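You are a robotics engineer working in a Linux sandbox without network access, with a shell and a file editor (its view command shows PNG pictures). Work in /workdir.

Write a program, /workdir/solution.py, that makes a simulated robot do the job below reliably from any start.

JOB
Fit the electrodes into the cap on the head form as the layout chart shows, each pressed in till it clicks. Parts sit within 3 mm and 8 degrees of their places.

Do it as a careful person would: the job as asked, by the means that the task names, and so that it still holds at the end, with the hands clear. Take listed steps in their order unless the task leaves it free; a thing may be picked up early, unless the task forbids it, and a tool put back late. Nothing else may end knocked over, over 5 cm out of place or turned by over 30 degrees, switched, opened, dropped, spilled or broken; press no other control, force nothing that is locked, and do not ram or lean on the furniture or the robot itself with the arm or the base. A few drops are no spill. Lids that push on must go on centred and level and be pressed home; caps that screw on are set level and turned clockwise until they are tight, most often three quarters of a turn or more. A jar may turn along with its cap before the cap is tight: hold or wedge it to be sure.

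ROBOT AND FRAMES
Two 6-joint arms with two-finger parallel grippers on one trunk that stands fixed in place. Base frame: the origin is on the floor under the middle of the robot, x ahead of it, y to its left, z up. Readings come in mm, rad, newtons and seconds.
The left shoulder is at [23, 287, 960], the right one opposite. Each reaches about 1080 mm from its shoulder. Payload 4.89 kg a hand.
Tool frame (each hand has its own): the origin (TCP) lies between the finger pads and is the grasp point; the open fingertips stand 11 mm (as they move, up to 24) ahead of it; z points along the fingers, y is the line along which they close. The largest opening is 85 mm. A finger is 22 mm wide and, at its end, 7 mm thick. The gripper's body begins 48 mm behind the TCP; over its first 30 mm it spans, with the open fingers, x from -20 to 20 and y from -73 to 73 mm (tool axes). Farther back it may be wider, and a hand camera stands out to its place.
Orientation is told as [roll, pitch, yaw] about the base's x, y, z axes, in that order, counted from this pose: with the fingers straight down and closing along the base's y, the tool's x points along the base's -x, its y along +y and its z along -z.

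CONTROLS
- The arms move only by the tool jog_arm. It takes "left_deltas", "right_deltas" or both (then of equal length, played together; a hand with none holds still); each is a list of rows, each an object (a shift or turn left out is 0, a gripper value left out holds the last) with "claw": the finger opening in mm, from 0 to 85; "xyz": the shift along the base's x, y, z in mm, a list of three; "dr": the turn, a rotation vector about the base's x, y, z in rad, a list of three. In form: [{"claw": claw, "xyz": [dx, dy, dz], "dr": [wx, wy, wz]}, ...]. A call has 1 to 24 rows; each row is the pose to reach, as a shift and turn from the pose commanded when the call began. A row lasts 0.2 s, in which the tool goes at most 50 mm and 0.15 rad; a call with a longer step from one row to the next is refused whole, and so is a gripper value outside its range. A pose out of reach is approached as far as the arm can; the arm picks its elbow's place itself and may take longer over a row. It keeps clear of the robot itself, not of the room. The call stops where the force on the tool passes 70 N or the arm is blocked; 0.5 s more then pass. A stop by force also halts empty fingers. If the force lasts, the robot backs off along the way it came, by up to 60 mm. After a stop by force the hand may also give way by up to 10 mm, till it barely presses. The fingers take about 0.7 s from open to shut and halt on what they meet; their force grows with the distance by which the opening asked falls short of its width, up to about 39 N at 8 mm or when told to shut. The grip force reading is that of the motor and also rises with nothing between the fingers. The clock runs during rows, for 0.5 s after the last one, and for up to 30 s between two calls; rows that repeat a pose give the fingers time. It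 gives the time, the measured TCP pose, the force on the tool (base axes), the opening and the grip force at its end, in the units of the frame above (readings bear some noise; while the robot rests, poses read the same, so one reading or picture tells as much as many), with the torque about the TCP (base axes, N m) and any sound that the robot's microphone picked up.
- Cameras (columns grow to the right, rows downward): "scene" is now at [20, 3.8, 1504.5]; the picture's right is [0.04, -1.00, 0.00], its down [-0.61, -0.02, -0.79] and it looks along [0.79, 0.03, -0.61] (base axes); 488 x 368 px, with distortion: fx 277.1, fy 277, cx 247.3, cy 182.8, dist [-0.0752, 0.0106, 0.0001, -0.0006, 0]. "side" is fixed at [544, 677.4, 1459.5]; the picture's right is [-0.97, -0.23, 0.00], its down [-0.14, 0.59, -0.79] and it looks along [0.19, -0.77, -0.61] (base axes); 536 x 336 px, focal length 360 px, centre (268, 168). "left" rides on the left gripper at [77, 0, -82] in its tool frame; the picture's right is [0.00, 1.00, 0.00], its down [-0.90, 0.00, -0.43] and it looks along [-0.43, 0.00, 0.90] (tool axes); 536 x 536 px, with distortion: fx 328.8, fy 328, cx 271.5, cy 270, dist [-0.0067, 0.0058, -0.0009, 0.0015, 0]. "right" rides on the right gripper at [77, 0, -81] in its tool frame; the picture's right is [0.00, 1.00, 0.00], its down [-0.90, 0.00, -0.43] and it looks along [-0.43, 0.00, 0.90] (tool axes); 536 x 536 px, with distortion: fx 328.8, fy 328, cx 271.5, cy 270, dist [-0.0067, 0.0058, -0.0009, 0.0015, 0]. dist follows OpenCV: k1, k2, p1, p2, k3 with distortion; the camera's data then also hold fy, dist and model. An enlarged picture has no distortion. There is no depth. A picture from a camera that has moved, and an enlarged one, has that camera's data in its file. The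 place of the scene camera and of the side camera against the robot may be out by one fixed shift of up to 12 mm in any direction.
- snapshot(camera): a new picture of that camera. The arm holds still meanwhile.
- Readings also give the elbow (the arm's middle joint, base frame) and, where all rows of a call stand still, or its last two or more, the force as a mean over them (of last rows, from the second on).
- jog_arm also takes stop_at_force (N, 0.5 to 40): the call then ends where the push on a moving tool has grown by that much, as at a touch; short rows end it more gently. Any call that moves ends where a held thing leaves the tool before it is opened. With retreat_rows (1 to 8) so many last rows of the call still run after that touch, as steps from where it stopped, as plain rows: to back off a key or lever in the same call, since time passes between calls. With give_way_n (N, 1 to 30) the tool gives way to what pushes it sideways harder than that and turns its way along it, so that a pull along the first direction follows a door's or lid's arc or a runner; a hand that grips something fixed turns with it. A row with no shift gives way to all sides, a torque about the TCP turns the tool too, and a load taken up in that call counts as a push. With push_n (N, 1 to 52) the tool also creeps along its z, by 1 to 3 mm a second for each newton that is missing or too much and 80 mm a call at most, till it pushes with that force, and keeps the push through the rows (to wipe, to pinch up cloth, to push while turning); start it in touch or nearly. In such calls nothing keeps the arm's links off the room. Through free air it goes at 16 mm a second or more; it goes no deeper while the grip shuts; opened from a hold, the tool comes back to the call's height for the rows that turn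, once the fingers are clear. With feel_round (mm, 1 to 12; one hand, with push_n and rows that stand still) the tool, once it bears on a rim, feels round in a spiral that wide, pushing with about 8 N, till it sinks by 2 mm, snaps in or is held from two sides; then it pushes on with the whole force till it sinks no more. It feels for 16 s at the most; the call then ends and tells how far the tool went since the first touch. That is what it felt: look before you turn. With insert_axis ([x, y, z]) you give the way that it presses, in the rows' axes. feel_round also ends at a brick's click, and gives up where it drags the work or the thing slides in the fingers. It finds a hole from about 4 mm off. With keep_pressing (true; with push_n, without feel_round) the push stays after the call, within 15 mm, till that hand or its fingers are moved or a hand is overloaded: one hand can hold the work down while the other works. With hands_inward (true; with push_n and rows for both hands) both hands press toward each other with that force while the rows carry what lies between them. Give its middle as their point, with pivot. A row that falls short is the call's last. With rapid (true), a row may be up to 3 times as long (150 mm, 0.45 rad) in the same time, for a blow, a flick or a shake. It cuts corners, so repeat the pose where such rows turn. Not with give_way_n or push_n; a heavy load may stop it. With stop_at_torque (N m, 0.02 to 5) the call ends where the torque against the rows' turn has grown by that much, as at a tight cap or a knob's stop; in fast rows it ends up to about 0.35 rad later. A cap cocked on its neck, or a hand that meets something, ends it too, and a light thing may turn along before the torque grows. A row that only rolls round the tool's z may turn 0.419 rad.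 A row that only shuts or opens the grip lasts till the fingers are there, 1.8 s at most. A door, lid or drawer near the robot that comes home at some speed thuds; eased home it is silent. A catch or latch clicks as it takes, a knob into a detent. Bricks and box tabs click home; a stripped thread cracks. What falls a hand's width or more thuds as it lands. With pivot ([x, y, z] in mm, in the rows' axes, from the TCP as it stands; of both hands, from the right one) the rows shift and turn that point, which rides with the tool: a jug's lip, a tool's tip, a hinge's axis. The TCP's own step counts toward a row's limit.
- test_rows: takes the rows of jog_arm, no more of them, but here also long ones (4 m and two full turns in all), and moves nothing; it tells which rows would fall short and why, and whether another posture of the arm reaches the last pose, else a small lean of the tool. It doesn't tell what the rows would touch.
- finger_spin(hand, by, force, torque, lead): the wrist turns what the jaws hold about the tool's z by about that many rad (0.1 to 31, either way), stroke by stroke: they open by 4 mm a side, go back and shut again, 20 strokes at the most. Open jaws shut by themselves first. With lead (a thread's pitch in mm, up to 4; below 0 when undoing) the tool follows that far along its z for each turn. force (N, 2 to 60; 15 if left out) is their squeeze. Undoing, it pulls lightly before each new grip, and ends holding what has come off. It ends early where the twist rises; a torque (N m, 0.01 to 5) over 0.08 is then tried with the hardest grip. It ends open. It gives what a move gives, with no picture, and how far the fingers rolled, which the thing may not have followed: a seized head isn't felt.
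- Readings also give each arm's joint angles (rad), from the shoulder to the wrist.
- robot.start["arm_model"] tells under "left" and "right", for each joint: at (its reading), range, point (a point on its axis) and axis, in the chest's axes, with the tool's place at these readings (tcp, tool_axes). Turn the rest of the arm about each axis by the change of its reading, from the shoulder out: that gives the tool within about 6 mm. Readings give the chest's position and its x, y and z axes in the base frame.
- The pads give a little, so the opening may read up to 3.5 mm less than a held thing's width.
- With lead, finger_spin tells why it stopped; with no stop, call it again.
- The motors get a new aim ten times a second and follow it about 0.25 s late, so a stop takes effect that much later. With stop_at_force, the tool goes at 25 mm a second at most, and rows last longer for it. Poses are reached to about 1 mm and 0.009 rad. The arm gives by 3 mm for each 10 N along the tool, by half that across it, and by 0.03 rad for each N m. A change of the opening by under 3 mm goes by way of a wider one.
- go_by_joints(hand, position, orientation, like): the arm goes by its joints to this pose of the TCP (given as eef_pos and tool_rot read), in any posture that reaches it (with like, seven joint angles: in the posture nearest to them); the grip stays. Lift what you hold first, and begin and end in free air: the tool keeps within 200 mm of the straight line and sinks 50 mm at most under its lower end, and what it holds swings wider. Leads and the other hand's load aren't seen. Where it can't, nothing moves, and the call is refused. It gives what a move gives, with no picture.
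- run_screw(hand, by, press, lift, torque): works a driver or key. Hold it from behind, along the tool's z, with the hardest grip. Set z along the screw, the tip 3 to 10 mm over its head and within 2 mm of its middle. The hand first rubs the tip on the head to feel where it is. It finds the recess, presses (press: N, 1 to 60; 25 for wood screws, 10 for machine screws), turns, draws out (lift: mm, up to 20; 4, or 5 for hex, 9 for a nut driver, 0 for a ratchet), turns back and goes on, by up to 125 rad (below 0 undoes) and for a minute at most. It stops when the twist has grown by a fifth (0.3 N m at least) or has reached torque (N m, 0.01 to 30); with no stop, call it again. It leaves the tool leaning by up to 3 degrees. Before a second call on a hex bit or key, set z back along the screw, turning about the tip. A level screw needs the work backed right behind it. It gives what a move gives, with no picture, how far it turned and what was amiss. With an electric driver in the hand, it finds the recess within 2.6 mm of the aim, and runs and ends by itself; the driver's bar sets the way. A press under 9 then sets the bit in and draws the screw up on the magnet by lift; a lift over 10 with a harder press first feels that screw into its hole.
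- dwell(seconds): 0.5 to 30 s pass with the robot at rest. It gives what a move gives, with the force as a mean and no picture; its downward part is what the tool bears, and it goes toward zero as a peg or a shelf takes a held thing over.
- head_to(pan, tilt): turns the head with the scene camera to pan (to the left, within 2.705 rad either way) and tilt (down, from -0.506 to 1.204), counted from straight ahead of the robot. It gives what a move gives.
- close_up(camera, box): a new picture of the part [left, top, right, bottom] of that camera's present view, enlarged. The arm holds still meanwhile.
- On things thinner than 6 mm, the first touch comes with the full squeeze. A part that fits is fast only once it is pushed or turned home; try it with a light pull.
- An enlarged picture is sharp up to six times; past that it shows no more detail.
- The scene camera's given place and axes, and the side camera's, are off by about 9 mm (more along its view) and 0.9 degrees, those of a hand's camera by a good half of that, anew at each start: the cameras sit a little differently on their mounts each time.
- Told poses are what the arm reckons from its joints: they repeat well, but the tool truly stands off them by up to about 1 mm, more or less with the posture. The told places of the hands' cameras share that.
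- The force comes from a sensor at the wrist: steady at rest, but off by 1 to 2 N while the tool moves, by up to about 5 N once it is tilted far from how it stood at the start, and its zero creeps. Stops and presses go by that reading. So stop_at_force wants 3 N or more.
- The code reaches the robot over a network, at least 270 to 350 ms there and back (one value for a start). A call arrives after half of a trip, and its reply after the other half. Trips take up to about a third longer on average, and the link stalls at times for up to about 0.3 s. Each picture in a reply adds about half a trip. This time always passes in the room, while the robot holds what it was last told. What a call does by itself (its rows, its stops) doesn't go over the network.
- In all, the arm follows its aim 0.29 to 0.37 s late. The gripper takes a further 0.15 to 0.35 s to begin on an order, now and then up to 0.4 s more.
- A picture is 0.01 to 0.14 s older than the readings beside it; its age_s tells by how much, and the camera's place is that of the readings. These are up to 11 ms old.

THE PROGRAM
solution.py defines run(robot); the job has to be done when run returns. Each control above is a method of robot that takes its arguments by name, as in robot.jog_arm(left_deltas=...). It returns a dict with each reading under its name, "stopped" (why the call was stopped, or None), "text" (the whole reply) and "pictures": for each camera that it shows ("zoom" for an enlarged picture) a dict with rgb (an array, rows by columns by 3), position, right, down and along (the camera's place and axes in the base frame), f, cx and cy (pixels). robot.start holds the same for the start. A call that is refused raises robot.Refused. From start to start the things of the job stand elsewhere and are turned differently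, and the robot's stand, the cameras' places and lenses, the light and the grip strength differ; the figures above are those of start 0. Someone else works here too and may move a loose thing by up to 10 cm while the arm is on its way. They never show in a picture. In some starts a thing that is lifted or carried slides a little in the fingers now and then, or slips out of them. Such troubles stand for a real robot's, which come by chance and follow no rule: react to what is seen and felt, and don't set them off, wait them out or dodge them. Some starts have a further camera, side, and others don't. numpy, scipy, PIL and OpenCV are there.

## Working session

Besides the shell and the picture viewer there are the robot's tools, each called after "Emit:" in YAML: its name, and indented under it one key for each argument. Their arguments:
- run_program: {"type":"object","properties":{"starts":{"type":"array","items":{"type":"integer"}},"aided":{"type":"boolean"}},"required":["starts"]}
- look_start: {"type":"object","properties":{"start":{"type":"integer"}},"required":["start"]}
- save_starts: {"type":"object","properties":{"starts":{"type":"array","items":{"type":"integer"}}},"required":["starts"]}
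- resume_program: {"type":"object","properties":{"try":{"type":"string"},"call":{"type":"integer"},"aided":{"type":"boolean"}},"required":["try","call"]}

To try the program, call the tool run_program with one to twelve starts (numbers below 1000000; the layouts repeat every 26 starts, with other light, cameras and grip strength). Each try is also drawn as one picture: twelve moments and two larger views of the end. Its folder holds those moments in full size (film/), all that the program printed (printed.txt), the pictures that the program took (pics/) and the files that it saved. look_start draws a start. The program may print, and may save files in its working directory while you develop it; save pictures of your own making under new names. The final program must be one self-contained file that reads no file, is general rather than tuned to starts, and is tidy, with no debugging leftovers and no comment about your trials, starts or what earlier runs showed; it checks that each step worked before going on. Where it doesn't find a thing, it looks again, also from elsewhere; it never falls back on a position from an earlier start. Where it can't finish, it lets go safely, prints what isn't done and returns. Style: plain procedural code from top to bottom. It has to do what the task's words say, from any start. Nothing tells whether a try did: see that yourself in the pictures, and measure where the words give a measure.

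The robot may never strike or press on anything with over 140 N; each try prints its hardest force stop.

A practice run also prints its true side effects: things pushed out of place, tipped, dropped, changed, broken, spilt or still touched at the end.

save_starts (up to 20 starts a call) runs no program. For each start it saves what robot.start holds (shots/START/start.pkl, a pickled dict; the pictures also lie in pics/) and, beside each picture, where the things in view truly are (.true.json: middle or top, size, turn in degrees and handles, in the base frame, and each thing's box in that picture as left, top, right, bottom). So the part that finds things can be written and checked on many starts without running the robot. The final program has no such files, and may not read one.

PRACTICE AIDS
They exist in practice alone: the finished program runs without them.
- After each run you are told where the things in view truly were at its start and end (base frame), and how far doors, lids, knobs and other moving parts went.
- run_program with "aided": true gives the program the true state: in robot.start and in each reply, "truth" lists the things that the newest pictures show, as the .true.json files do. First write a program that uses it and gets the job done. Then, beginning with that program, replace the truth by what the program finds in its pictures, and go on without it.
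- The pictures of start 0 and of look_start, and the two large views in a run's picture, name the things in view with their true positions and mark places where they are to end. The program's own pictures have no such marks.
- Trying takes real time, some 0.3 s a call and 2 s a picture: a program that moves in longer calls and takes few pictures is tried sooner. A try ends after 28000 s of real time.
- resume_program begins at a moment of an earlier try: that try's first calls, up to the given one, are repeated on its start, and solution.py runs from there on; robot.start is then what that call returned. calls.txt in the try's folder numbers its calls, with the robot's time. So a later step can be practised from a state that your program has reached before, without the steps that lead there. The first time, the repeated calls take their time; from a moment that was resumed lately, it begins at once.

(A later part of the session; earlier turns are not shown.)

Emit:
run_program:
  starts: [0]
  aided: true

```text
start 0: the program ran to its end; ended at 18 s after 16 calls; force stops 0; side effects: none; picture: runs/004_start0/film.png
truly, at the start (base frame, mm): cap electrode middle [695.0, -34.0, 734.0], turned -45.0 degrees; cap electrode middle [900.0, -172.0, 734.0], turned 95.0 degrees; cap electrode middle [651.0, -29.0, 734.0], turned -134.0 degrees; cap electrode middle [745.0, -164.0, 734.0], turned 142.0 degrees; cap electrode middle [626.0, -155.0, 734.0], turned -22.0 degrees; cap electrode middle [727.0, 108.0, 734.0], turned -174.0 degrees; cap electrode middle [624.0, -233.0, 734.0], turned -8.0 degrees; cap electrode middle [911.0, 122.0, 734.0], turned 47.0 degrees; cap electrode middle [682.0, 238.0, 728.0], turned 36.0 degrees;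 cap electrode middle [888.0, 229.0, 734.0], turned -70.0 degrees; cap electrode middle [721.0, 57.0, 734.0], turned 142.0 degrees
truly, at the end (base frame, mm): cap electrode middle [695.0, -34.0, 734.0], turned -45.0 degrees; cap electrode middle [900.0, -172.0, 734.0], turned 95.0 degrees; cap electrode middle [651.0, -29.0, 734.0], turned -134.0 degrees; cap electrode middle [745.0, -164.0, 734.0], turned 142.0 degrees; cap electrode middle [626.0, -155.0, 734.0], turned -22.0 degrees; cap electrode middle [727.0, 108.0, 734.0], turned -174.0 degrees; cap electrode middle [624.0, -233.0, 734.0], turned -8.0 degrees; cap electrode middle [911.0, 122.0, 734.0], turned 47.0 degrees; cap electrode middle [682.0, 238.0, 728.0], turned 36.0 degrees; cap electrode middle [888.0, 229.0, 734.0], turned -70.0 degrees; cap electrode middle [721.0, 57.0, 734.0], turned 142.0 degrees; cap layout chart middle [1054.0, 56.0, 853.0], turned -93.0 degrees; white mailer right inner wall middle [729.0, 464.0, 721.0], turned to 0.0 degrees (shut 90.0, open 0.0); white mailer right wall top middle [729.0, 492.0, 721.0], turned to 0.0 degrees (shut 90.0, open 0.0)
truly, parts that move: white mailer right inner wall turns from 90 (shut) to 0 (open) degrees: 0 at the start, 0 to 0 on the way, 0 at the end; white mailer right wall top turns from 90 (shut) to 0 (open) degrees: 0 at the start, 0 to 0 on the way, 0 at the end; white mailer right front ear turns from 90 (shut) to 0 (open) degrees: -0 at the start, -0 to -0 on the way, -0 at the end; white mailer right outer wall turns from 90 (shut) to 0 (open) degrees: -0 at the start, -0 to -0 on the way, -0 at the end; white mailer right back ear turns from 90 (shut) to 0 (open) degrees: 0 at the start, 0 to 0 on the way, 0 at the end
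0.0]
chest axes: [[1.0, 0.0, -0.0004], [0.0, 1.0, 0.0001], [0.0004, -0.0001, 1.0]]
head pan, tilt: [0.037, 0.66] []
clock: 12.7
left_eef_pos: [659.4, 237.9, 800.4]
left_tool_rot: [0.0, 0.002, 0.0]
left_force: [-1.0, 0.5, 0.4]
left_wrist_torque: [-0.07, -0.15, 0.0]
left_grip_width: 85.1
left_gripper_force: 0.1
left_joint angles: [0.08, 0.578, 0.0, 1.766, 2.342, 1.571, 0.08]
left_elbow: [291.0, 395.1, 1315.8]
right_eef_pos: [782.4, -63.8, 1020.4]
right_tool_rot: [0.0, 0.25, 0.0]
right_force: [0.5, 0.3, 0.3]
right_wrist_torque: [-0.04, 0.07, 0.0]
right_grip_width: 85.1
right_gripper_force: 0.0
right_joint angles: [0.271, 1.161, 0.0, 0.019, 0.939, 1.504, 0.264]
right_elbow: [434.1, -308.9, 1130.2]
left joints allow a turn about the tool's z of: [3.142, -2.967]
chest position: [0.2, 0.0, 960.0]
chest axes: [[1.0, -0.0001, 0.0], [0.0001, 1.0, 0.0], [0.0, 0.0, 1.0]]
head pan, tilt: [0.037, 0.66] []
clock: 15.2
left_eef_pos: [659.7, 149.8, 799.8]
left_tool_rot: [0.002, 0.0, 0.0]
left_force: [-0.3, 0.4, 0.1]
left_wrist_torque: [-0.04, -0.02, -0.01]
left_grip_width: 85.1
left_gripper_force: 0.1
left_joint angles: [0.218, 0.634, 0.0, 1.665, 2.297, 1.573, 0.22]
left_elbow: [303.9, 359.2, 1303.0]
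right_eef_pos: [782.1, -64.1, 1020.4]
right_tool_rot: [0.0, 0.251, 0.0]
right_force: [0.4, 0.0, 0.1]
right_wrist_torque: [0.0, 0.06, -0.01]
right_grip_width: 85.1
right_gripper_force: 0.0
right_joint angles: [0.271, 1.159, 0.0, 0.024, 0.939, 1.504, 0.264]
right_elbow: [433.1, -309.0, 1130.0]
left joints allow a turn about the tool's z of: [3.142, -2.793]
chest position: [0.2, -0.1, 960.0]
chest axes: [[1.0, -0.0001, 0.0], [0.0001, 1.0, 0.0001], [0.0, -0.0001, 1.0]]
head pan, tilt: [0.037, 0.66] []
clock: 17.8
left_eef_pos: [660.1, 150.3, 1000.1]
left_tool_rot: [-0.001, -0.002, 0.0]
left_force: [0.3, 0.9, 0.2]
left_wrist_torque: [-0.11, 0.06, -0.03]
left_grip_width: 85.1
left_gripper_force: 0.0
left_joint angles: [0.216, 0.405, 0.0, 1.447, 1.854, 1.571, 0.218]
left_elbow: [222.0, 377.0, 1351.0]
right_eef_pos: [782.1, -63.4, 1020.3]
right_tool_rot: [0.0, 0.251, 0.0]
right_force: [-0.1, -0.4, -0.4]
right_wrist_torque: [0.06, 0.01, -0.02]
right_grip_width: 85.1
right_gripper_force: 0.1
right_joint angles: [0.272, 1.157, 0.0, 0.026, 0.941, 1.504, 0.264]
right_elbow: [433.1, -309.0, 1131.1]
left joints allow a turn about the tool's z of: [3.142, -2.793]
chest position: [0.2, 0.0, 960.0]
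chest axes: [[1.0, 0.0, 0.0], [0.0, 1.0, 0.0], [0.0, 0.0, 1.0]]
head pan, tilt: [0.037, 0.66] []
```

```bash
cd /workdir/runs/004_start0; ls . pics; cat calls.txt; head -c 9000 printed.txt | cut -c1-600
```

```text
.:
calls.txt
film
film.png
pics
printed.txt
solution.py

pics:
000_left.json
000_left.png
000_right.json
000_right.png
000_scene.json
000_scene.png
000_side.json
000_side.png
001_zoom.json
001_zoom.png
002_zoom.json
002_zoom.png
004_zoom.json
004_zoom.png
007_right.json
007_right.png
008_zoom.json
008_zoom.png
010_right.json
010_right.png
011_zoom.json
011_zoom.png
014_left.json
014_left.png
015_zoom.json
015_zoom.png
017_left.json
017_left.png
1 0.2 s close_up
2 0.8 s close_up
3 3.0 s jog_arm
4 3.4 s close_up
5 6.2 s jog_arm
6 6.5 s snapshot
7 7.1 s close_up
8 8.9 s jog_arm
9 9.3 s snapshot
10 9.8 s close_up
11 12.7 s jog_arm
12 13.0 s snapshot
13 13.6 s close_up
14 15.2 s jog_arm
15 15.5 s snapshot
16 17.8 s jog_arm
[{'name': 'cap electrode', 'centre': [695.0, -34.0, 734.0], 'size': [17.0, 17.0, 27.0], 'yaw': -45.0, 'tilt': 0, 'foot_top_z': [720.0, 747.0]}, {'name': 'cap electrode', 'centre': [900.0, -172.0, 734.0], 'size': [17.0, 17.0, 27.0], 'yaw': 95.0, 'tilt': 0, 'foot_top_z': [720.0, 747.0]}, {'name': 'cap electrode', 'centre': [651.0, -29.0, 734.0], 'size': [17.0, 17.0, 27.0], 'yaw': -134.0, 'tilt': 0, 'foot_top_z': [720.0, 747.0]}, {'name': 'cap electrode', 'centre': [745.0, -164.0, 734.0], 'size': [17.0, 17.0, 27.0], 'yaw': 142.0, 'tilt': 0, 'foot_top_z': [720.0, 747.0]}, {'name': 'cap electrode',
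3.08 times; it has an f, cx and cy of its own {'position': array([  20. ,    3.8, 1504.5]), 'right': array([ 0.0363, -0.9993,  0.    ]), 'down': array([-0.6119, -0.0222, -0.7906]), 'along': array([ 0.7901,  0.0287, -0.6124]), 'f': 852.6, 'cx': 235.3, 'cy': 226.1, 'age_s': 0.052, 'rgb': (372, 488, 3)}
clock: 3.0
left_eef_pos: [560.0, 330.1, 1129.8]
left_tool_rot: [-0.004, 0.0, 0.0]
left_force: [-0.8, 0.0, 0.1]
left_wrist_torque: [0.02, -0.13, -0.01]
left_grip_width: 85.1
left_gripper_force: 0.1
left_joint angles: [-0.091, -0.005, 0.0, 1.609, 1.604, 1.567, -0.091]
left_elbow: [59.0, 413.1, 1385.1]
right_eef_pos: [579.4, -327.9, 1149.9]
right_tool_rot: [0.0, -0.002, 0.0]
right_force: [0.2, -0.7, -0.3]
right_wrist_torque: [0.1, 0.03, 0.0]
right_grip_width: 85.1
right_gripper_force: 0.1
right_joint angles: [-0.082, 0.042, 0.0, 1.511, 1.555, 1.571, -0.082]
right_elbow: [77.9, -414.0, 1385.0]
left joints allow a turn about the tool's z of: [2.967, -3.142]
chest position: [0.2, 0.1, 960.0]
chest axes: [[1.0, 0.0001, 0.0], [-0.0001, 1.0, 0.0], [0.0, 0.0, 1.0]]
head pan, tilt: [0.037, 0.66] []
clock: 6.2
left_eef_pos: [559.8, 329.9, 1130.0]
left_tool_rot: [0.0, -0.002, 0.0]
left_force: [-0.8, -0.2, 0.6]
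left_wrist_torque: [0.03, -0.11, -0.01]
left_grip_width: 85.1
left_gripper_force: 0.1
left_joint angles: [-0.089, -0.005, 0.0, 1.609, 1.606, 1.571, -0.087]
left_elbow: [59.0, 413.1, 1385.1]
right_eef_pos: [759.0, -79.4, 1049.5]
right_tool_rot: [-0.002, 0.0, 0.0]
right_force: [-0.1, 0.1, 0.5]
right_wrist_torque: [0.0, -0.02, 0.01]
right_grip_width: 85.1
right_gripper_force: 0.1
right_joint angles: [0.281, 0.702, 0.0, 0.852, 1.553, 1.573, 0.281]
right_elbow: [322.1, -337.0, 1285.1]
right joints allow a turn about the tool's z of: [2.793, -3.316]
chest position: [0.2, 0.1, 960.0]
chest axes: [[1.0, 0.0001, 0.0001], [-0.0001, 1.0, 0.0], [-0.0001, 0.0, 1.0]]
head pan, tilt: [0.037, 0.66] []
taken
2.67 times; it has an f, cx and cy of its own {'position': array([ 682.6,  -80.3, 1130.5]), 'right': array([-6.e-04,  1.e+00, -3.e-04]), 'down': array([9.017e-01, 7.000e-04, 4.324e-01]), 'along': array([ 4.324e-01,  1.000e-04, -9.017e-01]), 'f': 877.5, 'cx': 272.4, 'cy': 321.3, 'age_s': 0.024, 'rgb': (536, 536, 3)}
clock: 8.9
left_eef_pos: [560.4, 330.0, 1129.6]
left_tool_rot: [0.0, 0.0, 0.002]
left_force: [-0.4, -0.5, 0.3]
left_wrist_torque: [0.07, -0.09, 0.0]
left_grip_width: 85.1
left_gripper_force: 0.1
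left_joint angles: [-0.089, -0.005, 0.0, 1.609, 1.606, 1.571, -0.089]
left_elbow: [59.0, 413.1, 1385.1]
right_eef_pos: [783.1, -63.5, 1020.2]
right_tool_rot: [0.0, 0.248, 0.0]
right_force: [0.5, -0.2, 0.5]
right_wrist_torque: [0.03, 0.06, -0.01]
right_grip_width: 85.1
right_gripper_force: 0.1
right_joint angles: [0.271, 1.138, 0.0, 0.066, 0.965, 1.504, 0.264]
right_elbow: [430.0, -310.0, 1138.0]
right hand out of reach, approached as far as the arm can: row 3 (row 3: joint 3 at its end (1 is at the shoulder); short by 13.0 mm and 0.087 rad)
right joints allow a turn about the tool's z of: [2.793, -3.316]
chest position: [0.5, -0.1, 960.0]
chest axes: [[1.0, 0.0, -0.0004], [0.0, 1.0, 0.0001], [0.0004, -0.0001, 1.0]]
head pan, tilt: [0.037, 0.66] []
clock: 12.7
left_eef_pos: [659.4, 237.9, 800.4]
left_tool_rot: [0.0, 0.002, 0.0]
left_force: [-1.0, 0.5, 0.4]
left_wrist_torque: [-0.07, -0.15, 0.0]
left_grip_width: 85.1
left_gripper_force: 0.1
left_joint angles: [0.08, 0.578, 0.0, 1.766, 2.342, 1.571, 0.08]
left_elbow: [291.0, 395.1, 1315.8]
right_eef_pos: [782.4, -63.8, 1020.4]
right_tool_rot: [0.0, 0.25, 0.0]
right_force: [0.5, 0.3, 0.3]
right_wrist_torque: [-0.04, 0.07, 0.0]
right_grip_width: 85.1
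right_gripper_force: 0.0
right_joint angles: [0.271, 1.161, 0.0, 0.019, 0.939, 1.504, 0.264]
right_elbow: [434.1, -308.9, 1130.2]
left joints allow a turn about the tool's z of: [3.142, -2.967]
chest position: [0.2, 0.0, 960.0]
chest axes: [[1.0, -0.0001, 0.0], [0.0001, 1.0, 0.0], [0.0, 0.0, 1.0]]
head pan, tilt: [0.037, 0.66] []
clock: 15.2
left_eef_pos: [659.7, 149.8, 799.8]
left_tool_rot: [0.002, 0.0, 0.0]
left_force: [-0.3, 0.4, 0.1]
left_wrist_torque: [-0.04, -0.02, -0.01]
left_grip_width: 85.1
left_gripper_force: 0.1
left_joint angles: [0.218, 0.634, 0.0, 1.665, 2.297, 1.573, 0.22]
left_elbow: [303.9, 359.2, 1303.0]
right_eef_pos: [782.1, -64.1, 1020.4]
right_tool_rot: [0.0, 0.251, 0.0]
right_force: [0.4, 0.0, 0.1]
right_wrist_torque: [0.0, 0.06, -0.01]
right_grip_width: 85.1
right_gripper_force: 0.0
right_joint angles: [0.271, 1.159, 0.0, 0.024, 0.939, 1.504, 0.264]
right_elbow: [433.1, -309.0, 1130.0]
left joints allow a turn about the tool's z of: [3.142, -2.793]
chest position: [0.2, -0.1, 960.0]
chest axes: [[1.0, -0.0001, 0.0], [0.0001, 1.0, 0.0001], [0.0, -0.0001, 1.0]]
head pan, tilt: [0.037, 0.66] []
clock: 17.8
left_eef_pos: [660.1, 150.3, 1000.1]
left_tool_rot: [-0.001, -0.002, 0.0]
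left_force: [0.3, 0.9, 0.2]
left_wrist_torque: [-0.11, 0.06, -0.03]
left_grip_width: 85.1
left_gripper_force: 0.0
left_joint angles: [0.216, 0.405, 0.0, 1.447, 1.854, 1.571, 0.218]
left_elbow: [222.0, 377.0, 1351.0]
right_eef_pos: [782.1, -63.4, 1020.3]
right_tool_rot: [0.0, 0.251, 0.0]
right_force: [-0.1, -0.4, -0.4]
right_wrist_torque: [0.06, 0.01, -0.02]
right_grip_width: 85.1
right_gripper_force: 0.1
right_joint angles: [0.272, 1.157, 0.0, 0.026, 0.941, 1.504, 0.264]
right_elbow: [433.1, -309.0, 1131.1]
left joints allow a turn about the tool's z of: [3.142, -2.793]
chest position: [0.2, 0.0, 960.0]
chest axes: [[1.0, 0.0, 0.0], [0.0, 1.0, 0.0], [0.0, 0.0, 1.0]]
head pan, tilt: [0.037, 0.66] []
```

View /workdir/runs/004_start0/film.png

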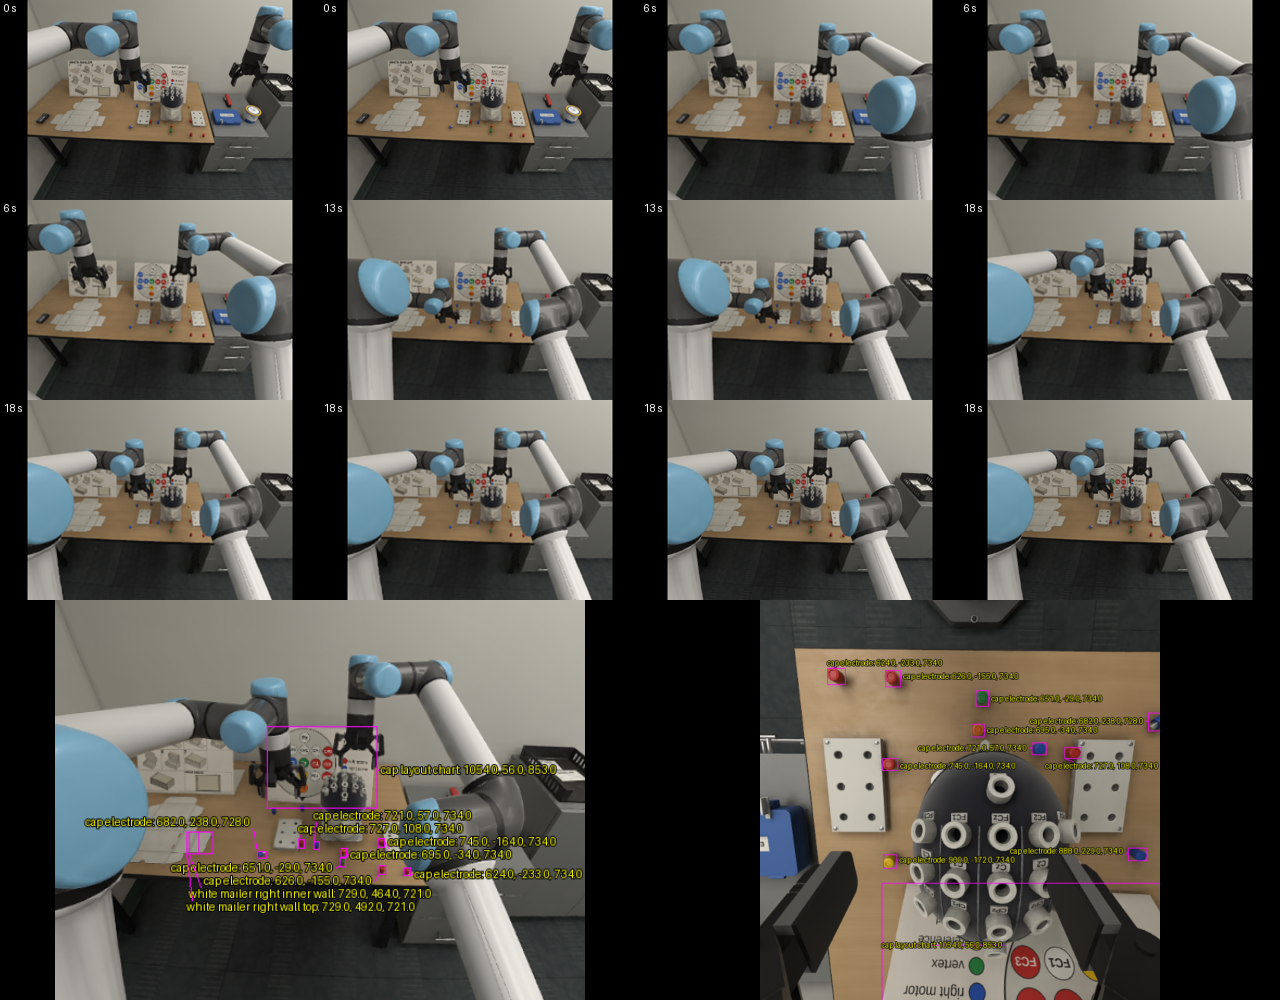

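View /workdir/runs/004_start0/pics/004_zoom.png

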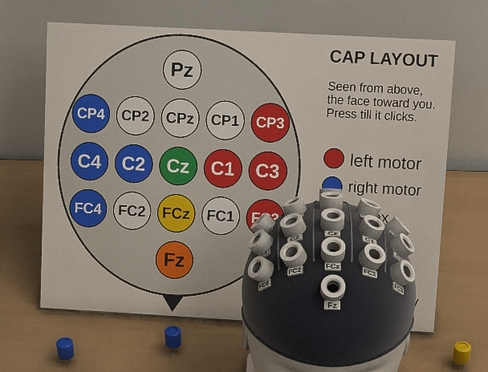

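View /workdir/runs/004_start0/pics/002_zoom.png

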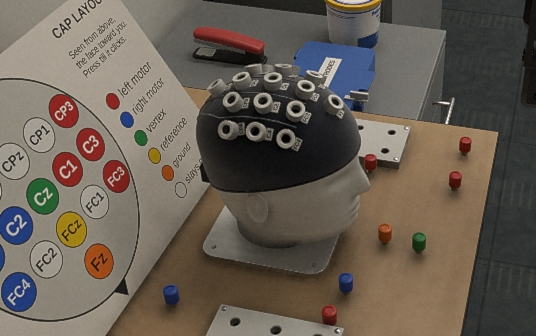

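View /workdir/runs/004_start0/pics/008_zoom.png

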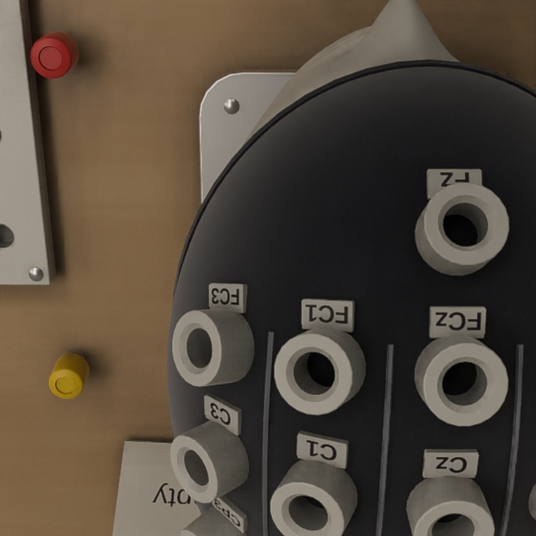

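View /workdir/runs/004_start0/pics/007_right.png

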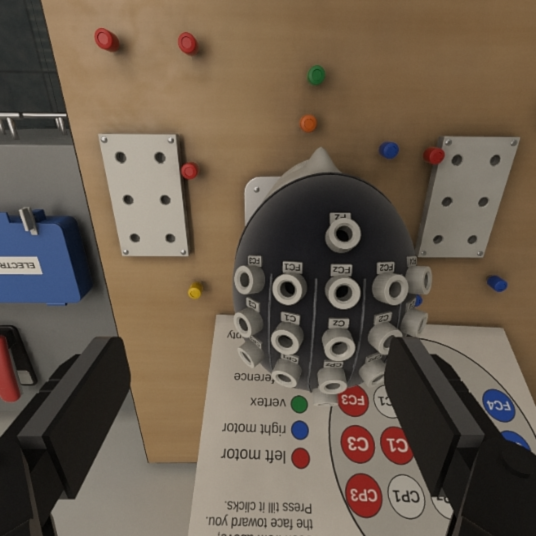

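View /workdir/runs/004_start0/pics/015_zoom.png

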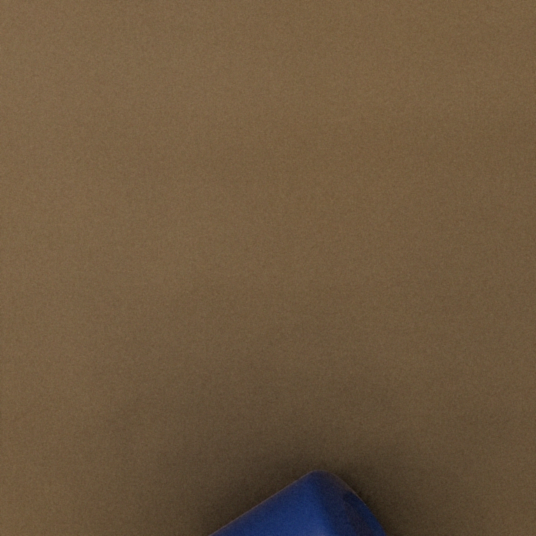

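View /workdir/runs/004_start0/pics/017_left.png

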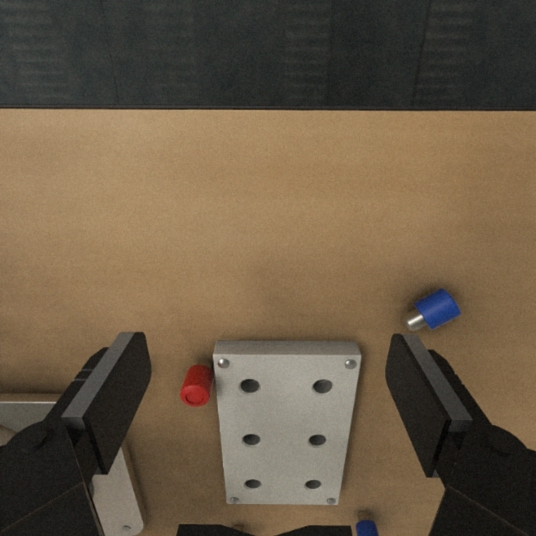

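```bash
cd /workdir; cat > tmp/u.py <<'E'
import numpy as np, cv2, json, glob, os
def load(path):
    path=path.replace('.png','')
    c=json.load(open(path+'.json'))
    for k in ('position','right','down','along','dist'):
        if k in c: c[k]=np.array(c[k],float)
    c['rgb']=cv2.imread(path+'.png')[...,::-1].copy()
    return c
def ray(c,u,v):
    K=np.array([[c['f'],0,c['cx']],[0,c.get('fy',c['f']),c['cy']],[0,0,1]])
    x,y=cv2.undistortPoints(np.array([[[u,v]]],float),K,c.get('dist',np.zeros(5)))[0,0]
    d=c['right']*x+c['down']*y+c['along']
    return d/np.linalg.norm(d)
def tri(obs):
    A=np.zeros((3,3));b=np.zeros(3)
    for c,u,v in obs:
        d=ray(c,u,v);M=np.eye(3)-np.outer(d,d);A+=M;b+=M@c['position']
    return np.linalg.solve(A,b)
def save(name,im): cv2.imwrite('/workdir/tmp/'+name+'.png',np.ascontiguousarray(im[...,::-1]))
def mont(ims,n,size=None):
    if size: ims=[cv2.resize(i,size,interpolation=cv2.INTER_AREA) for i in ims]
    ims=list(ims)+[np.zeros_like(ims[0])]*((-len(ims))%n)
    return np.vstack([np.hstack(ims[i:i+n]) for i in range(0,len(ims),n)])
E
python3 -c "
import sys; sys.path.insert(0,'tmp')
from u import *
P='runs/004_start0/pics/'
a=load(P+'007_right');s=load(P+'002_zoom');z=load(P+'004_zoom')
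for n,o in dict(Fz=[(a,343,233),(s,336,102),(z,333,287)],FCz=[(a,343,292),(s,306,86),(z,333,247)],Cz=[(a,339,347),(s,273,77),(z,332,215)],C4=[(a,418,323),(s,254,131),(z,261,238)],FC4=[(a,424,280),(s,285,139),(z,258,268)],C2=[(a,388,339),(s,263,100),(z,293,219)]).items(): print(n,tri(o).round(1))
"
```

```text
Fz [751.2 -33.2 940.4]
FCz [784.9 -33.2 956. ]
Cz [823.3 -33.2 961.8]
C4 [825.8  29.2 932.9]
FC4 [791.4  29.5 927.6]
C2 [8.238e+02 8.000e-01 9.545e+02]
```

```bash
cd /workdir; cat > tmp/kin0.py <<'E'
import pickle, numpy as np
for s in (0,1,8,17):
    d=pickle.load(open(f'shots/{s}/start.pkl','rb'))
    for h in ('left','right'):
        m=d['arm_model'][h]; P=np.array(m['point']);A=np.array(m['axis']);t=np.array(m['tcp'])
        hh=A[1]; 
        def pl(v): return v-hh*(v@hh)
        print(s,h,P[0],'a2',np.linalg.norm(pl(P[3]-P[1])).round(1),'a3',np.linalg.norm(pl(P[4]-P[3])).round(1),'lat',[round((p-P[0])@hh,1) for p in P[1:]], 'd5',((P[6]-P[5])@A[5]).round(1), 'tool',((t-P[5])@A[6]).round(1), pl(P[5]-P[4]).round(1), d['chest position'])
        c=d['pictures'][h]; R=np.array(m['tool_axes']); 
        print('    cam',(R@(c['position']-np.array(d[h+'_eef_pos']))).round(1),(R@c['along']).round(4),(R@c['right']).round(4),c['f'],c['fy'],c['cx'],c['cy'],c['dist'],c['rgb'].shape)
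E
python3 tmp/kin0.py
```

```text
0 left [ 60. 420.   0.] a2 425.0 a3 392.0 lat [np.float64(-138.0), np.float64(-138.0), np.float64(-7.0), np.float64(-7.0), np.float64(-134.0), np.float64(-134.1)] d5 100.1 tool -242.1 [-0.1  0.   0. ] [0.2, 0.0, 960.0]
    cam [ 77.8  -0.6 -81.6] [-4.300e-01  1.000e-04  9.028e-01] [1.e-03 1.e+00 4.e-04] 328.8 328.0 271.5 270.0 [-0.0067  0.0058 -0.0009  0.0015  0.    ] (536, 536, 3)
0 right [  60. -420.    0.] a2 425.0 a3 392.1 lat [np.float64(138.0), np.float64(138.0), np.float64(7.0), np.float64(7.0), np.float64(134.0), np.float64(134.0)] d5 -100.0 tool 242.0 [-0. -0.  0.] [0.2, 0.0, 960.0]
    cam [ 77.5  -0.8 -81.5] [-4.304e-01  1.000e-04  9.027e-01] [1.2e-03 1.0e+00 4.0e-04] 328.8 328.0 271.5 270.0 [-0.0067  0.0058 -0.0009  0.0015  0.    ] (536, 536, 3)
1 left [ 60. 420.   0.] a2 425.0 a3 392.1 lat [np.float64(-138.0), np.float64(-138.0), np.float64(-7.0), np.float64(-7.0), np.float64(-134.0), np.float64(-134.0)] d5 100.0 tool -242.1 [-0.1  0.   0. ] [0.1, -0.1, 960.0]
    cam [ 76.3   1.2 -81.7] [-0.4306 -0.0012  0.9026] [-0.      1.      0.0014] 328.8 328.0 271.5 270.0 [-0.0067  0.0058 -0.0009  0.0015  0.    ] (536, 536, 3)
1 right [  60. -420.    0.] a2 425.0 a3 392.1 lat [np.float64(138.0), np.float64(138.0), np.float64(7.0), np.float64(7.0), np.float64(134.0), np.float64(134.1)] d5 -100.0 tool 242.1 [-0.1 -0.   0. ] [0.1, -0.1, 960.0]
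    cam [ 76.7   0.8 -81.5] [-0.4307 -0.001   0.9025] [-2.e-04  1.e+00  1.e-03] 328.8 328.0 271.5 270.0 [-0.0067  0.0058 -0.0009  0.0015  0.    ] (536, 536, 3)
8 left [ 60. 420.   0.] a2 425.0 a3 392.0 lat [np.float64(-138.0), np.float64(-138.0), np.float64(-6.9), np.float64(-7.0), np.float64(-134.0), np.float64(-134.1)] d5 100.0 tool -242.1 [-0. -0.  0.] [-0.1, -0.1, 960.1]
    cam [ 76.9   1.7 -81.8] [-4.314e-01 -4.000e-04  9.022e-01] [0.0015 1.     0.0013] 328.8 328.0 271.5 270.0 [-0.0067  0.0058 -0.0009  0.0015  0.    ] (536, 536, 3)
8 right [  60. -420.    0.] a2 425.0 a3 392.0 lat [np.float64(138.0), np.float64(138.0), np.float64(7.0), np.float64(7.0), np.float64(134.0), np.float64(134.1)] d5 -99.9 tool 242.0 [0. 0. 0.] [-0.1, -0.1, 960.1]
    cam [ 77.3   0.9 -81.5] [-4.314e-01 -6.000e-04  9.021e-01] [0.0012 1.     0.0012] 328.8 328.0 271.5 270.0 [-0.0067  0.0058 -0.0009  0.0015  0.    ] (536, 536, 3)
17 left [ 60. 420.   0.] a2 425.0 a3 392.0 lat [np.float64(-138.0), np.float64(-138.0), np.float64(-7.0), np.float64(-7.0), np.float64(-134.0), np.float64(-134.0)] d5 100.0 tool -242.0 [-0. -0.  0.] [0.1, -0.1, 960.1]
    cam [ 76.2   1.2 -81.5] [-4.316e-01 -6.000e-04  9.021e-01] [-3.e-04  1.e+00  5.e-04] 328.8 328.0 271.5 270.0 [-0.0067  0.0058 -0.0009  0.0015  0.    ] (536, 536, 3)
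17 right [  60. -420.    0.] a2 425.0 a3 392.0 lat [np.float64(138.1), np.float64(138.1), np.float64(7.0), np.float64(7.0), np.float64(134.0), np.float64(134.0)] d5 -100.0 tool 242.1 [-0. -0.  0.] [0.1, -0.1, 960.1]
    cam [ 76.9   0.9 -81.6] [-4.308e-01 -6.000e-04  9.024e-01] [-5.e-04  1.e+00  5.e-04] 328.8 328.0 271.5 270.0 [-0.0067  0.0058 -0.0009  0.0015  0.    ] (536, 536, 3)
```

```bash
cd /workdir; cat > tmp/base.py <<'E'
import numpy as np, cv2, pickle
from scipy.spatial.transform import Rotation as Rot
R0=np.diag([-1.,1,-1])
LOG=[]
ST={}
def call(robot,name,**kw):
    r=getattr(robot,name)(**kw)
    if 'left_eef_pos' in r: ST['r']=r
    e={k:v for k,v in r.items() if k!='pictures'}
    e['call']=name; e['args']=kw; e['last']={k:v for k,v in ST['r'].items() if k not in('pictures','arm_model','text')}
    e['pics']={c:{**p,'rgb':cv2.imencode('.png',p['rgb'])[1]} for c,p in r.get('pictures',{}).items()}
    LOG.append(e)
    if r.get('stopped'): print(len(LOG),'stopped',r['stopped'])
    return r
def dump(): pickle.dump(LOG,open('log.pkl','wb'))
def pose(h):
    r=ST['r']
    return np.array(r[h+'_eef_pos'],float), Rot.from_euler('xyz',r[h+'_tool_rot']).as_matrix()@R0
def frame(z,spin):
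    z=np.array(z,float); z/=np.linalg.norm(z)
    ax=np.cross([0,0,-1.],z); s=np.linalg.norm(ax)
    w=ax/s*np.arctan2(s,-z[2]) if s>1e-9 else ax
    return Rot.from_rotvec(w).as_matrix()@Rot.from_euler('z',spin).as_matrix()@R0
def move(robot,h,p,R,claw=None,step=40,**kw):
    p0,Ra=pose(h)
    d=np.array(p)-p0; w=Rot.from_matrix(R@Ra.T).as_rotvec()
    n=int(max(1,np.ceil(np.linalg.norm(d)/step),np.ceil(np.linalg.norm(w)/0.14)))
    rows=[{'xyz':list(d*k/n),'dr':list(w*k/n)} for k in range(1,n+1)]
    if len(rows)<23 and not kw: rows+= [dict(rows[-1])]
    if claw is not None:
        for x in rows: x['claw']=claw
    r=call(robot,'jog_arm',**{h+'_deltas':rows},**kw)
    for l in r['text'].split('\n'):
        if 'reach' in l or 'sound' in l or 'click' in l: print(len(LOG),l)
    return r
def proj(c,P):
    d=np.array(P,float)-c['position']
    return np.array([c['cx']+c['f']*(d@c['right'])/(d@c['along']),c['cy']+c['f']*(d@c['down'])/(d@c['along'])])
def zoom(robot,h,P,rad):
    p,R=pose(h)
    d=R.T@(np.array(P,float)-p)-[77,0,-82]
    a=d@[-.43,0,.903]; u=271.5+328.8*d[1]/a; v=270+328*(d@[-.903,0,-.43])/a; s=328.8*rad/a
    s=min(s,260); u=np.clip(u,s,535-s); v=np.clip(v,s,535-s)
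    return call(robot,'close_up',camera=h,box=[int(u-s),int(v-s),int(u+s),int(v+s)])
E
cat tmp/base.py > solution.py; cat >> solution.py <<'E'
def run(robot):
    ST['r']=robot.start
    try: main(robot)
    finally: dump()
def main(robot):
    C=np.array([823,-33,945.])
    move(robot,'left',[450,450,1130],R0)
    for h,sg in (('right',-1),('left',1)):
        move(robot,h,[700,-33+sg*60,1060],R0)
        for z,spin,dist in [((0,0,-1),0,70),((.3,0,-1),0,80),((.2,-sg*.5,-1),0,70),((.3,0,-1),.8,70),((.3,-sg*.2,-1),1.6,70),((.4,-sg*.2,-1),2.4,70),((.3,-sg*.2,-1),1.2,90),((.3,0,-1),0,90),((.3,0,-1),-.8,70),((.3,-sg*.2,-1),-1.6,70),((.4,-sg*.2,-1),-2.4,70),((.3,-sg*.2,-1),-1.2,90),((.3,0,-1),0,100)]:
            R=frame(z,spin)
            move(robot,h,C-R[:,2]*dist,R)
            zoom(robot,h,C,95)
        call(robot,'snapshot',camera=h)
        move(robot,h,[450,sg*450,1130],R0)
    # grasp green
    move(robot,'right',[651,-29,900],R0,claw=40)
    move(robot,'right',[651,-29,800],R0)
    call(robot,'snapshot',camera='right')
    zoom(robot,'right',[651,-29,734],25)
    move(robot,'right',[651,-29,770],R0)
    zoom(robot,'right',[651,-29,734],30)
    move(robot,'right',[651,-29,756],R0)
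    zoom(robot,'right',[651,-29,734],30)
    r=move(robot,'right',[651,-29,756],R0,claw=0)
    r=call(robot,'dwell',seconds=1)
    print(r['right_grip_width'],r['right_gripper_force'],r['right_force'])
    zoom(robot,'right',[651,-29,734],30)
    r=move(robot,'right',[651,-29,850],R0)
    print(r['right_grip_width'],r['right_gripper_force'],r['right_force'])
    call(robot,'snapshot',camera='right')
    zoom(robot,'right',[651,-29,834],25)
    # side look by left
    R=frame((0,-1,-.45),np.pi/2)
    move(robot,'left',[560,200,900],frame((0,-.5,-1),-1.2),claw=85)
    move(robot,'left',[600,80,830],frame((.35,-1,-.55),-1.2))
    call(robot,'snapshot',camera='left')
    zoom(robot,'left',[651,-29,850],50)
    move(robot,'left',[560,200,1000],frame((0,-.5,-1),-1.2))
    move(robot,'left',[450,450,1130],R0)
    move(robot,'right',[651,-29,1030],R0)
    move(robot,'right',[823,-33,1005],R0)
    call(robot,'snapshot',camera='right')
    zoom(robot,'right',[823,-33,975],35)
E
```

```text
(no output)
```

Emit:
run_program:
  starts: [0]

```text
start 0: the program ran to its end; ended at 134 s after 83 calls; force stops 0; side effects: cap electrode cz is still touched; picture: runs/005_start0/film.png
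truly, at the start (base frame, mm): cap electrode middle [695.0, -34.0, 734.0], turned -45.0 degrees; cap electrode middle [900.0, -172.0, 734.0], turned 95.0 degrees; cap electrode middle [651.0, -29.0, 734.0], turned -134.0 degrees; cap electrode middle [745.0, -164.0, 734.0], turned 142.0 degrees; cap electrode middle [626.0, -155.0, 734.0], turned -22.0 degrees; cap electrode middle [727.0, 108.0, 734.0], turned -174.0 degrees; cap electrode middle [624.0, -233.0, 734.0], turned -8.0 degrees; cap electrode middle [911.0, 122.0, 734.0], turned 47.0 degrees; cap electrode middle [682.0, 238.0, 728.0], turned 36.0 degrees; cap electrode middle [888.0, 229.0, 734.0], turned -70.0 degrees; cap electrode middle [721.0, 57.0, 734.0], turned 142.0 degrees
truly, at the end (base frame, mm): cap electrode middle [695.0, -34.0, 734.0], turned -45.0 degrees; cap electrode middle [900.0, -172.0, 734.0], turned 95.0 degrees; cap electrode middle [824.0, -33.0, 983.0], turned -134.0 degrees; cap electrode middle [745.0, -164.0, 734.0], turned 142.0 degrees; cap electrode middle [626.0, -155.0, 734.0], turned -22.0 degrees; cap electrode middle [727.0, 108.0, 734.0], turned -174.0 degrees; cap electrode middle [624.0, -233.0, 734.0], turned -8.0 degrees; cap electrode middle [911.0, 122.0, 734.0], turned 47.0 degrees; cap electrode middle [682.0, 238.0, 728.0], turned 36.0 degrees; cap electrode middle [888.0, 229.0, 734.0], turned -70.0 degrees; cap electrode middle [721.0, 57.0, 734.0], turned 142.0 degrees; cap layout chart middle [1054.0, 56.0, 853.0], turned -93.0 degrees
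truly, parts that move: electrode box catch turns from 0 (shut) to 90 (open) degrees: 0 at the start, 0 to 0 on the way, 0 at the end; white mailer right inner wall turns from 90 (shut) to 0 (open) degrees: 0 at the start, 0 to 0 on the way, 0 at the end; white mailer right wall top turns from 90 (shut) to 0 (open) degrees: 0 at the start, 0 to 0 on the way, 0 at the end; white mailer right front ear turns from 90 (shut) to 0 (open) degrees: -0 at the start, -0 to -0 on the way, -0 at the end; white mailer right outer wall turns from 90 (shut) to 0 (open) degrees: -0 at the start, -0 to -0 on the way, -0 at the end
32 left hand out of reach, approached as far as the arm can: row 4 (row 4: joint 3 at its end (1 is at the shoulder); short by 18.0 mm and 0.0 rad)
16.7 39.0 [0.0, 0.2, -0.2]
16.7 39.0 [0.2, -0.9, -0.1]
```

```bash
cd /workdir; ls runs/005_start0 runs/005_start0/pics | tr '\n' ' '; cat >> tmp/u.py <<'E'
import pickle
def loadlog(d):
    L=pickle.load(open(d+'/log.pkl','rb'))
    for e in L:
        for c,p in e['pics'].items(): p['rgb']=cv2.imdecode(p['rgb'],1)
    return L
E
python3 -c "
import sys; sys.path.insert(0,'tmp')
from u import *
from scipy.spatial.transform import Rotation as Rot
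L=loadlog('runs/005_start0')
P=[(i,e,list(e['pics'].values())[0]) for i,e in enumerate(L) if e['pics']]
for i,e,p in P[:28:2]:
    h=e['args']['camera']; r=e['last']; R=Rot.from_euler('xyz',r[h+'_tool_rot']).as_matrix()@np.diag([-1,1,-1])
    print(i,h,(R.T@(p['position']-r[h+'_eef_pos'])).round(1),(R.T@p['along']).round(4),(R.T@p['right']).round(4))
print([i for i,e,p in P])
save('a',mont([p['rgb'] for i,e,p in P[:12]],4,(440,440)))
save('b',mont([p['rgb'] for i,e,p in P[28:]],4,(480,480)))
"
```

```text
runs/005_start0: calls.txt film film.png log.pkl pics printed.txt solution.py  runs/005_start0/pics: 000_left.json 000_left.png 000_right.json 000_right.png 000_scene.json 000_scene.png 000_side.json 000_side.png 005_zoom.json 005_zoom.png 007_zoom.json 007_zoom.png 010_zoom.json 010_zoom.png 012_zoom.json 012_zoom.png 015_zoom.json 015_zoom.png 017_zoom.json 017_zoom.png 020_zoom.json 020_zoom.png 022_zoom.json 022_zoom.png 025_zoom.json 025_zoom.png 027_zoom.json 027_zoom.png 030_zoom.json 030_zoom.png 032_zoom.json 032_zoom.png 035_zoom.json 035_zoom.png 036_right.json 036_right.png 042_zoom.json 042_zoom.png 044_zoom.json 044_zoom.png 047_zoom.json 047_zoom.png 049_zoom.json 049_zoom.png 052_zoom.json 052_zoom.png 054_zoom.json 054_zoom.png 057_zoom.json 057_zoom.png 059_zoom.json 059_zoom.png 062_zoom.json 062_zoom.png 064_zoom.json 064_zoom.png 067_zoom.json 067_zoom.png 069_zoom.json 069_zoom.png 072_zoom.json 072_zoom.png 073_left.json 073_left.png 079_right.json 079_right.png 080_zoom.json 080_zoom.png 082_zoom.json 082_zoom.png 084_zoom.json 084_zoom.png 088_zoom.json 088_zoom.png 090_right.json 090_right.png 091_zoom.json 091_zoom.png 095_left.json 095_left.png 096_zoom.json 096_zoom.png 102_right.json 102_right.png 103_zoom.json 103_zoom.png 3 right [ 77.2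  -0.4 -81.5] [-4.302e-01 -1.000e-04  9.027e-01] [1.e-03 1.e+00 5.e-04]
7 right [ 77.4  -1.1 -81.8] [-4.309e-01  4.000e-04  9.024e-01] [ 0.000e+00  9.999e-01 -4.000e-04]
11 right [ 77.4   0.3 -81.8] [-4.307e-01  2.000e-04  9.025e-01] [9.e-04 1.e+00 2.e-04]
15 right [ 77.4  -0.1 -81.8] [-4.310e-01  6.000e-04  9.024e-01] [ 6.e-04  1.e+00 -2.e-04]
19 right [ 76.8  -0.6 -81.6] [-4.300e-01  8.000e-04  9.029e-01] [ 1.1e-03  1.0e+00 -4.0e-04]
23 right [ 76.5   0.2 -81.6] [-4.296e-01  4.000e-04  9.031e-01] [1.e-03 1.e+00 1.e-04]
27 right [ 77.   -0.5 -81.8] [-0.4299 -0.      0.9028] [1.e-04 1.e+00 0.e+00]
32 left [ 77.4  -0.9 -81.3] [-4.324e-01  1.000e-04  9.017e-01] [1.5e-03 1.0e+00 7.0e-04]
36 left [ 77.5  -1.  -81.5] [-4.302e-01  7.000e-04  9.027e-01] [ 1.0000e-03  1.0001e+00 -2.0000e-04]
40 left [ 77.4   0.6 -81.7] [-4.301e-01  1.000e-04  9.028e-01] [4.e-04 1.e+00 1.e-04]
44 left [ 77.9   0.1 -81.5] [-4.303e-01  5.000e-04  9.027e-01] [2.4000e-03 1.0001e+00 5.0000e-04]
48 left [ 77.   -1.1 -81.8] [-0.4296 -0.0011  0.903 ] [2.0000e-04 1.0001e+00 1.3000e-03]
52 left [ 76.1   0.  -81.6] [-0.43    0.0015  0.9029] [ 2.1000e-03  1.0001e+00 -7.0000e-04]
56 left [ 77.4  -0.7 -81.6] [-4.302e-01  3.000e-04  9.028e-01] [ 0.e+00  1.e+00 -4.e-04]
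[3, 5, 7, 9, 11, 13, 15, 17, 19, 21, 23, 25, 27, 28, 32, 34, 36, 38, 40, 42, 44, 46, 48, 50, 52, 54, 56, 57, 61, 62, 64, 66, 69, 71, 72, 75, 76, 81, 82]
```

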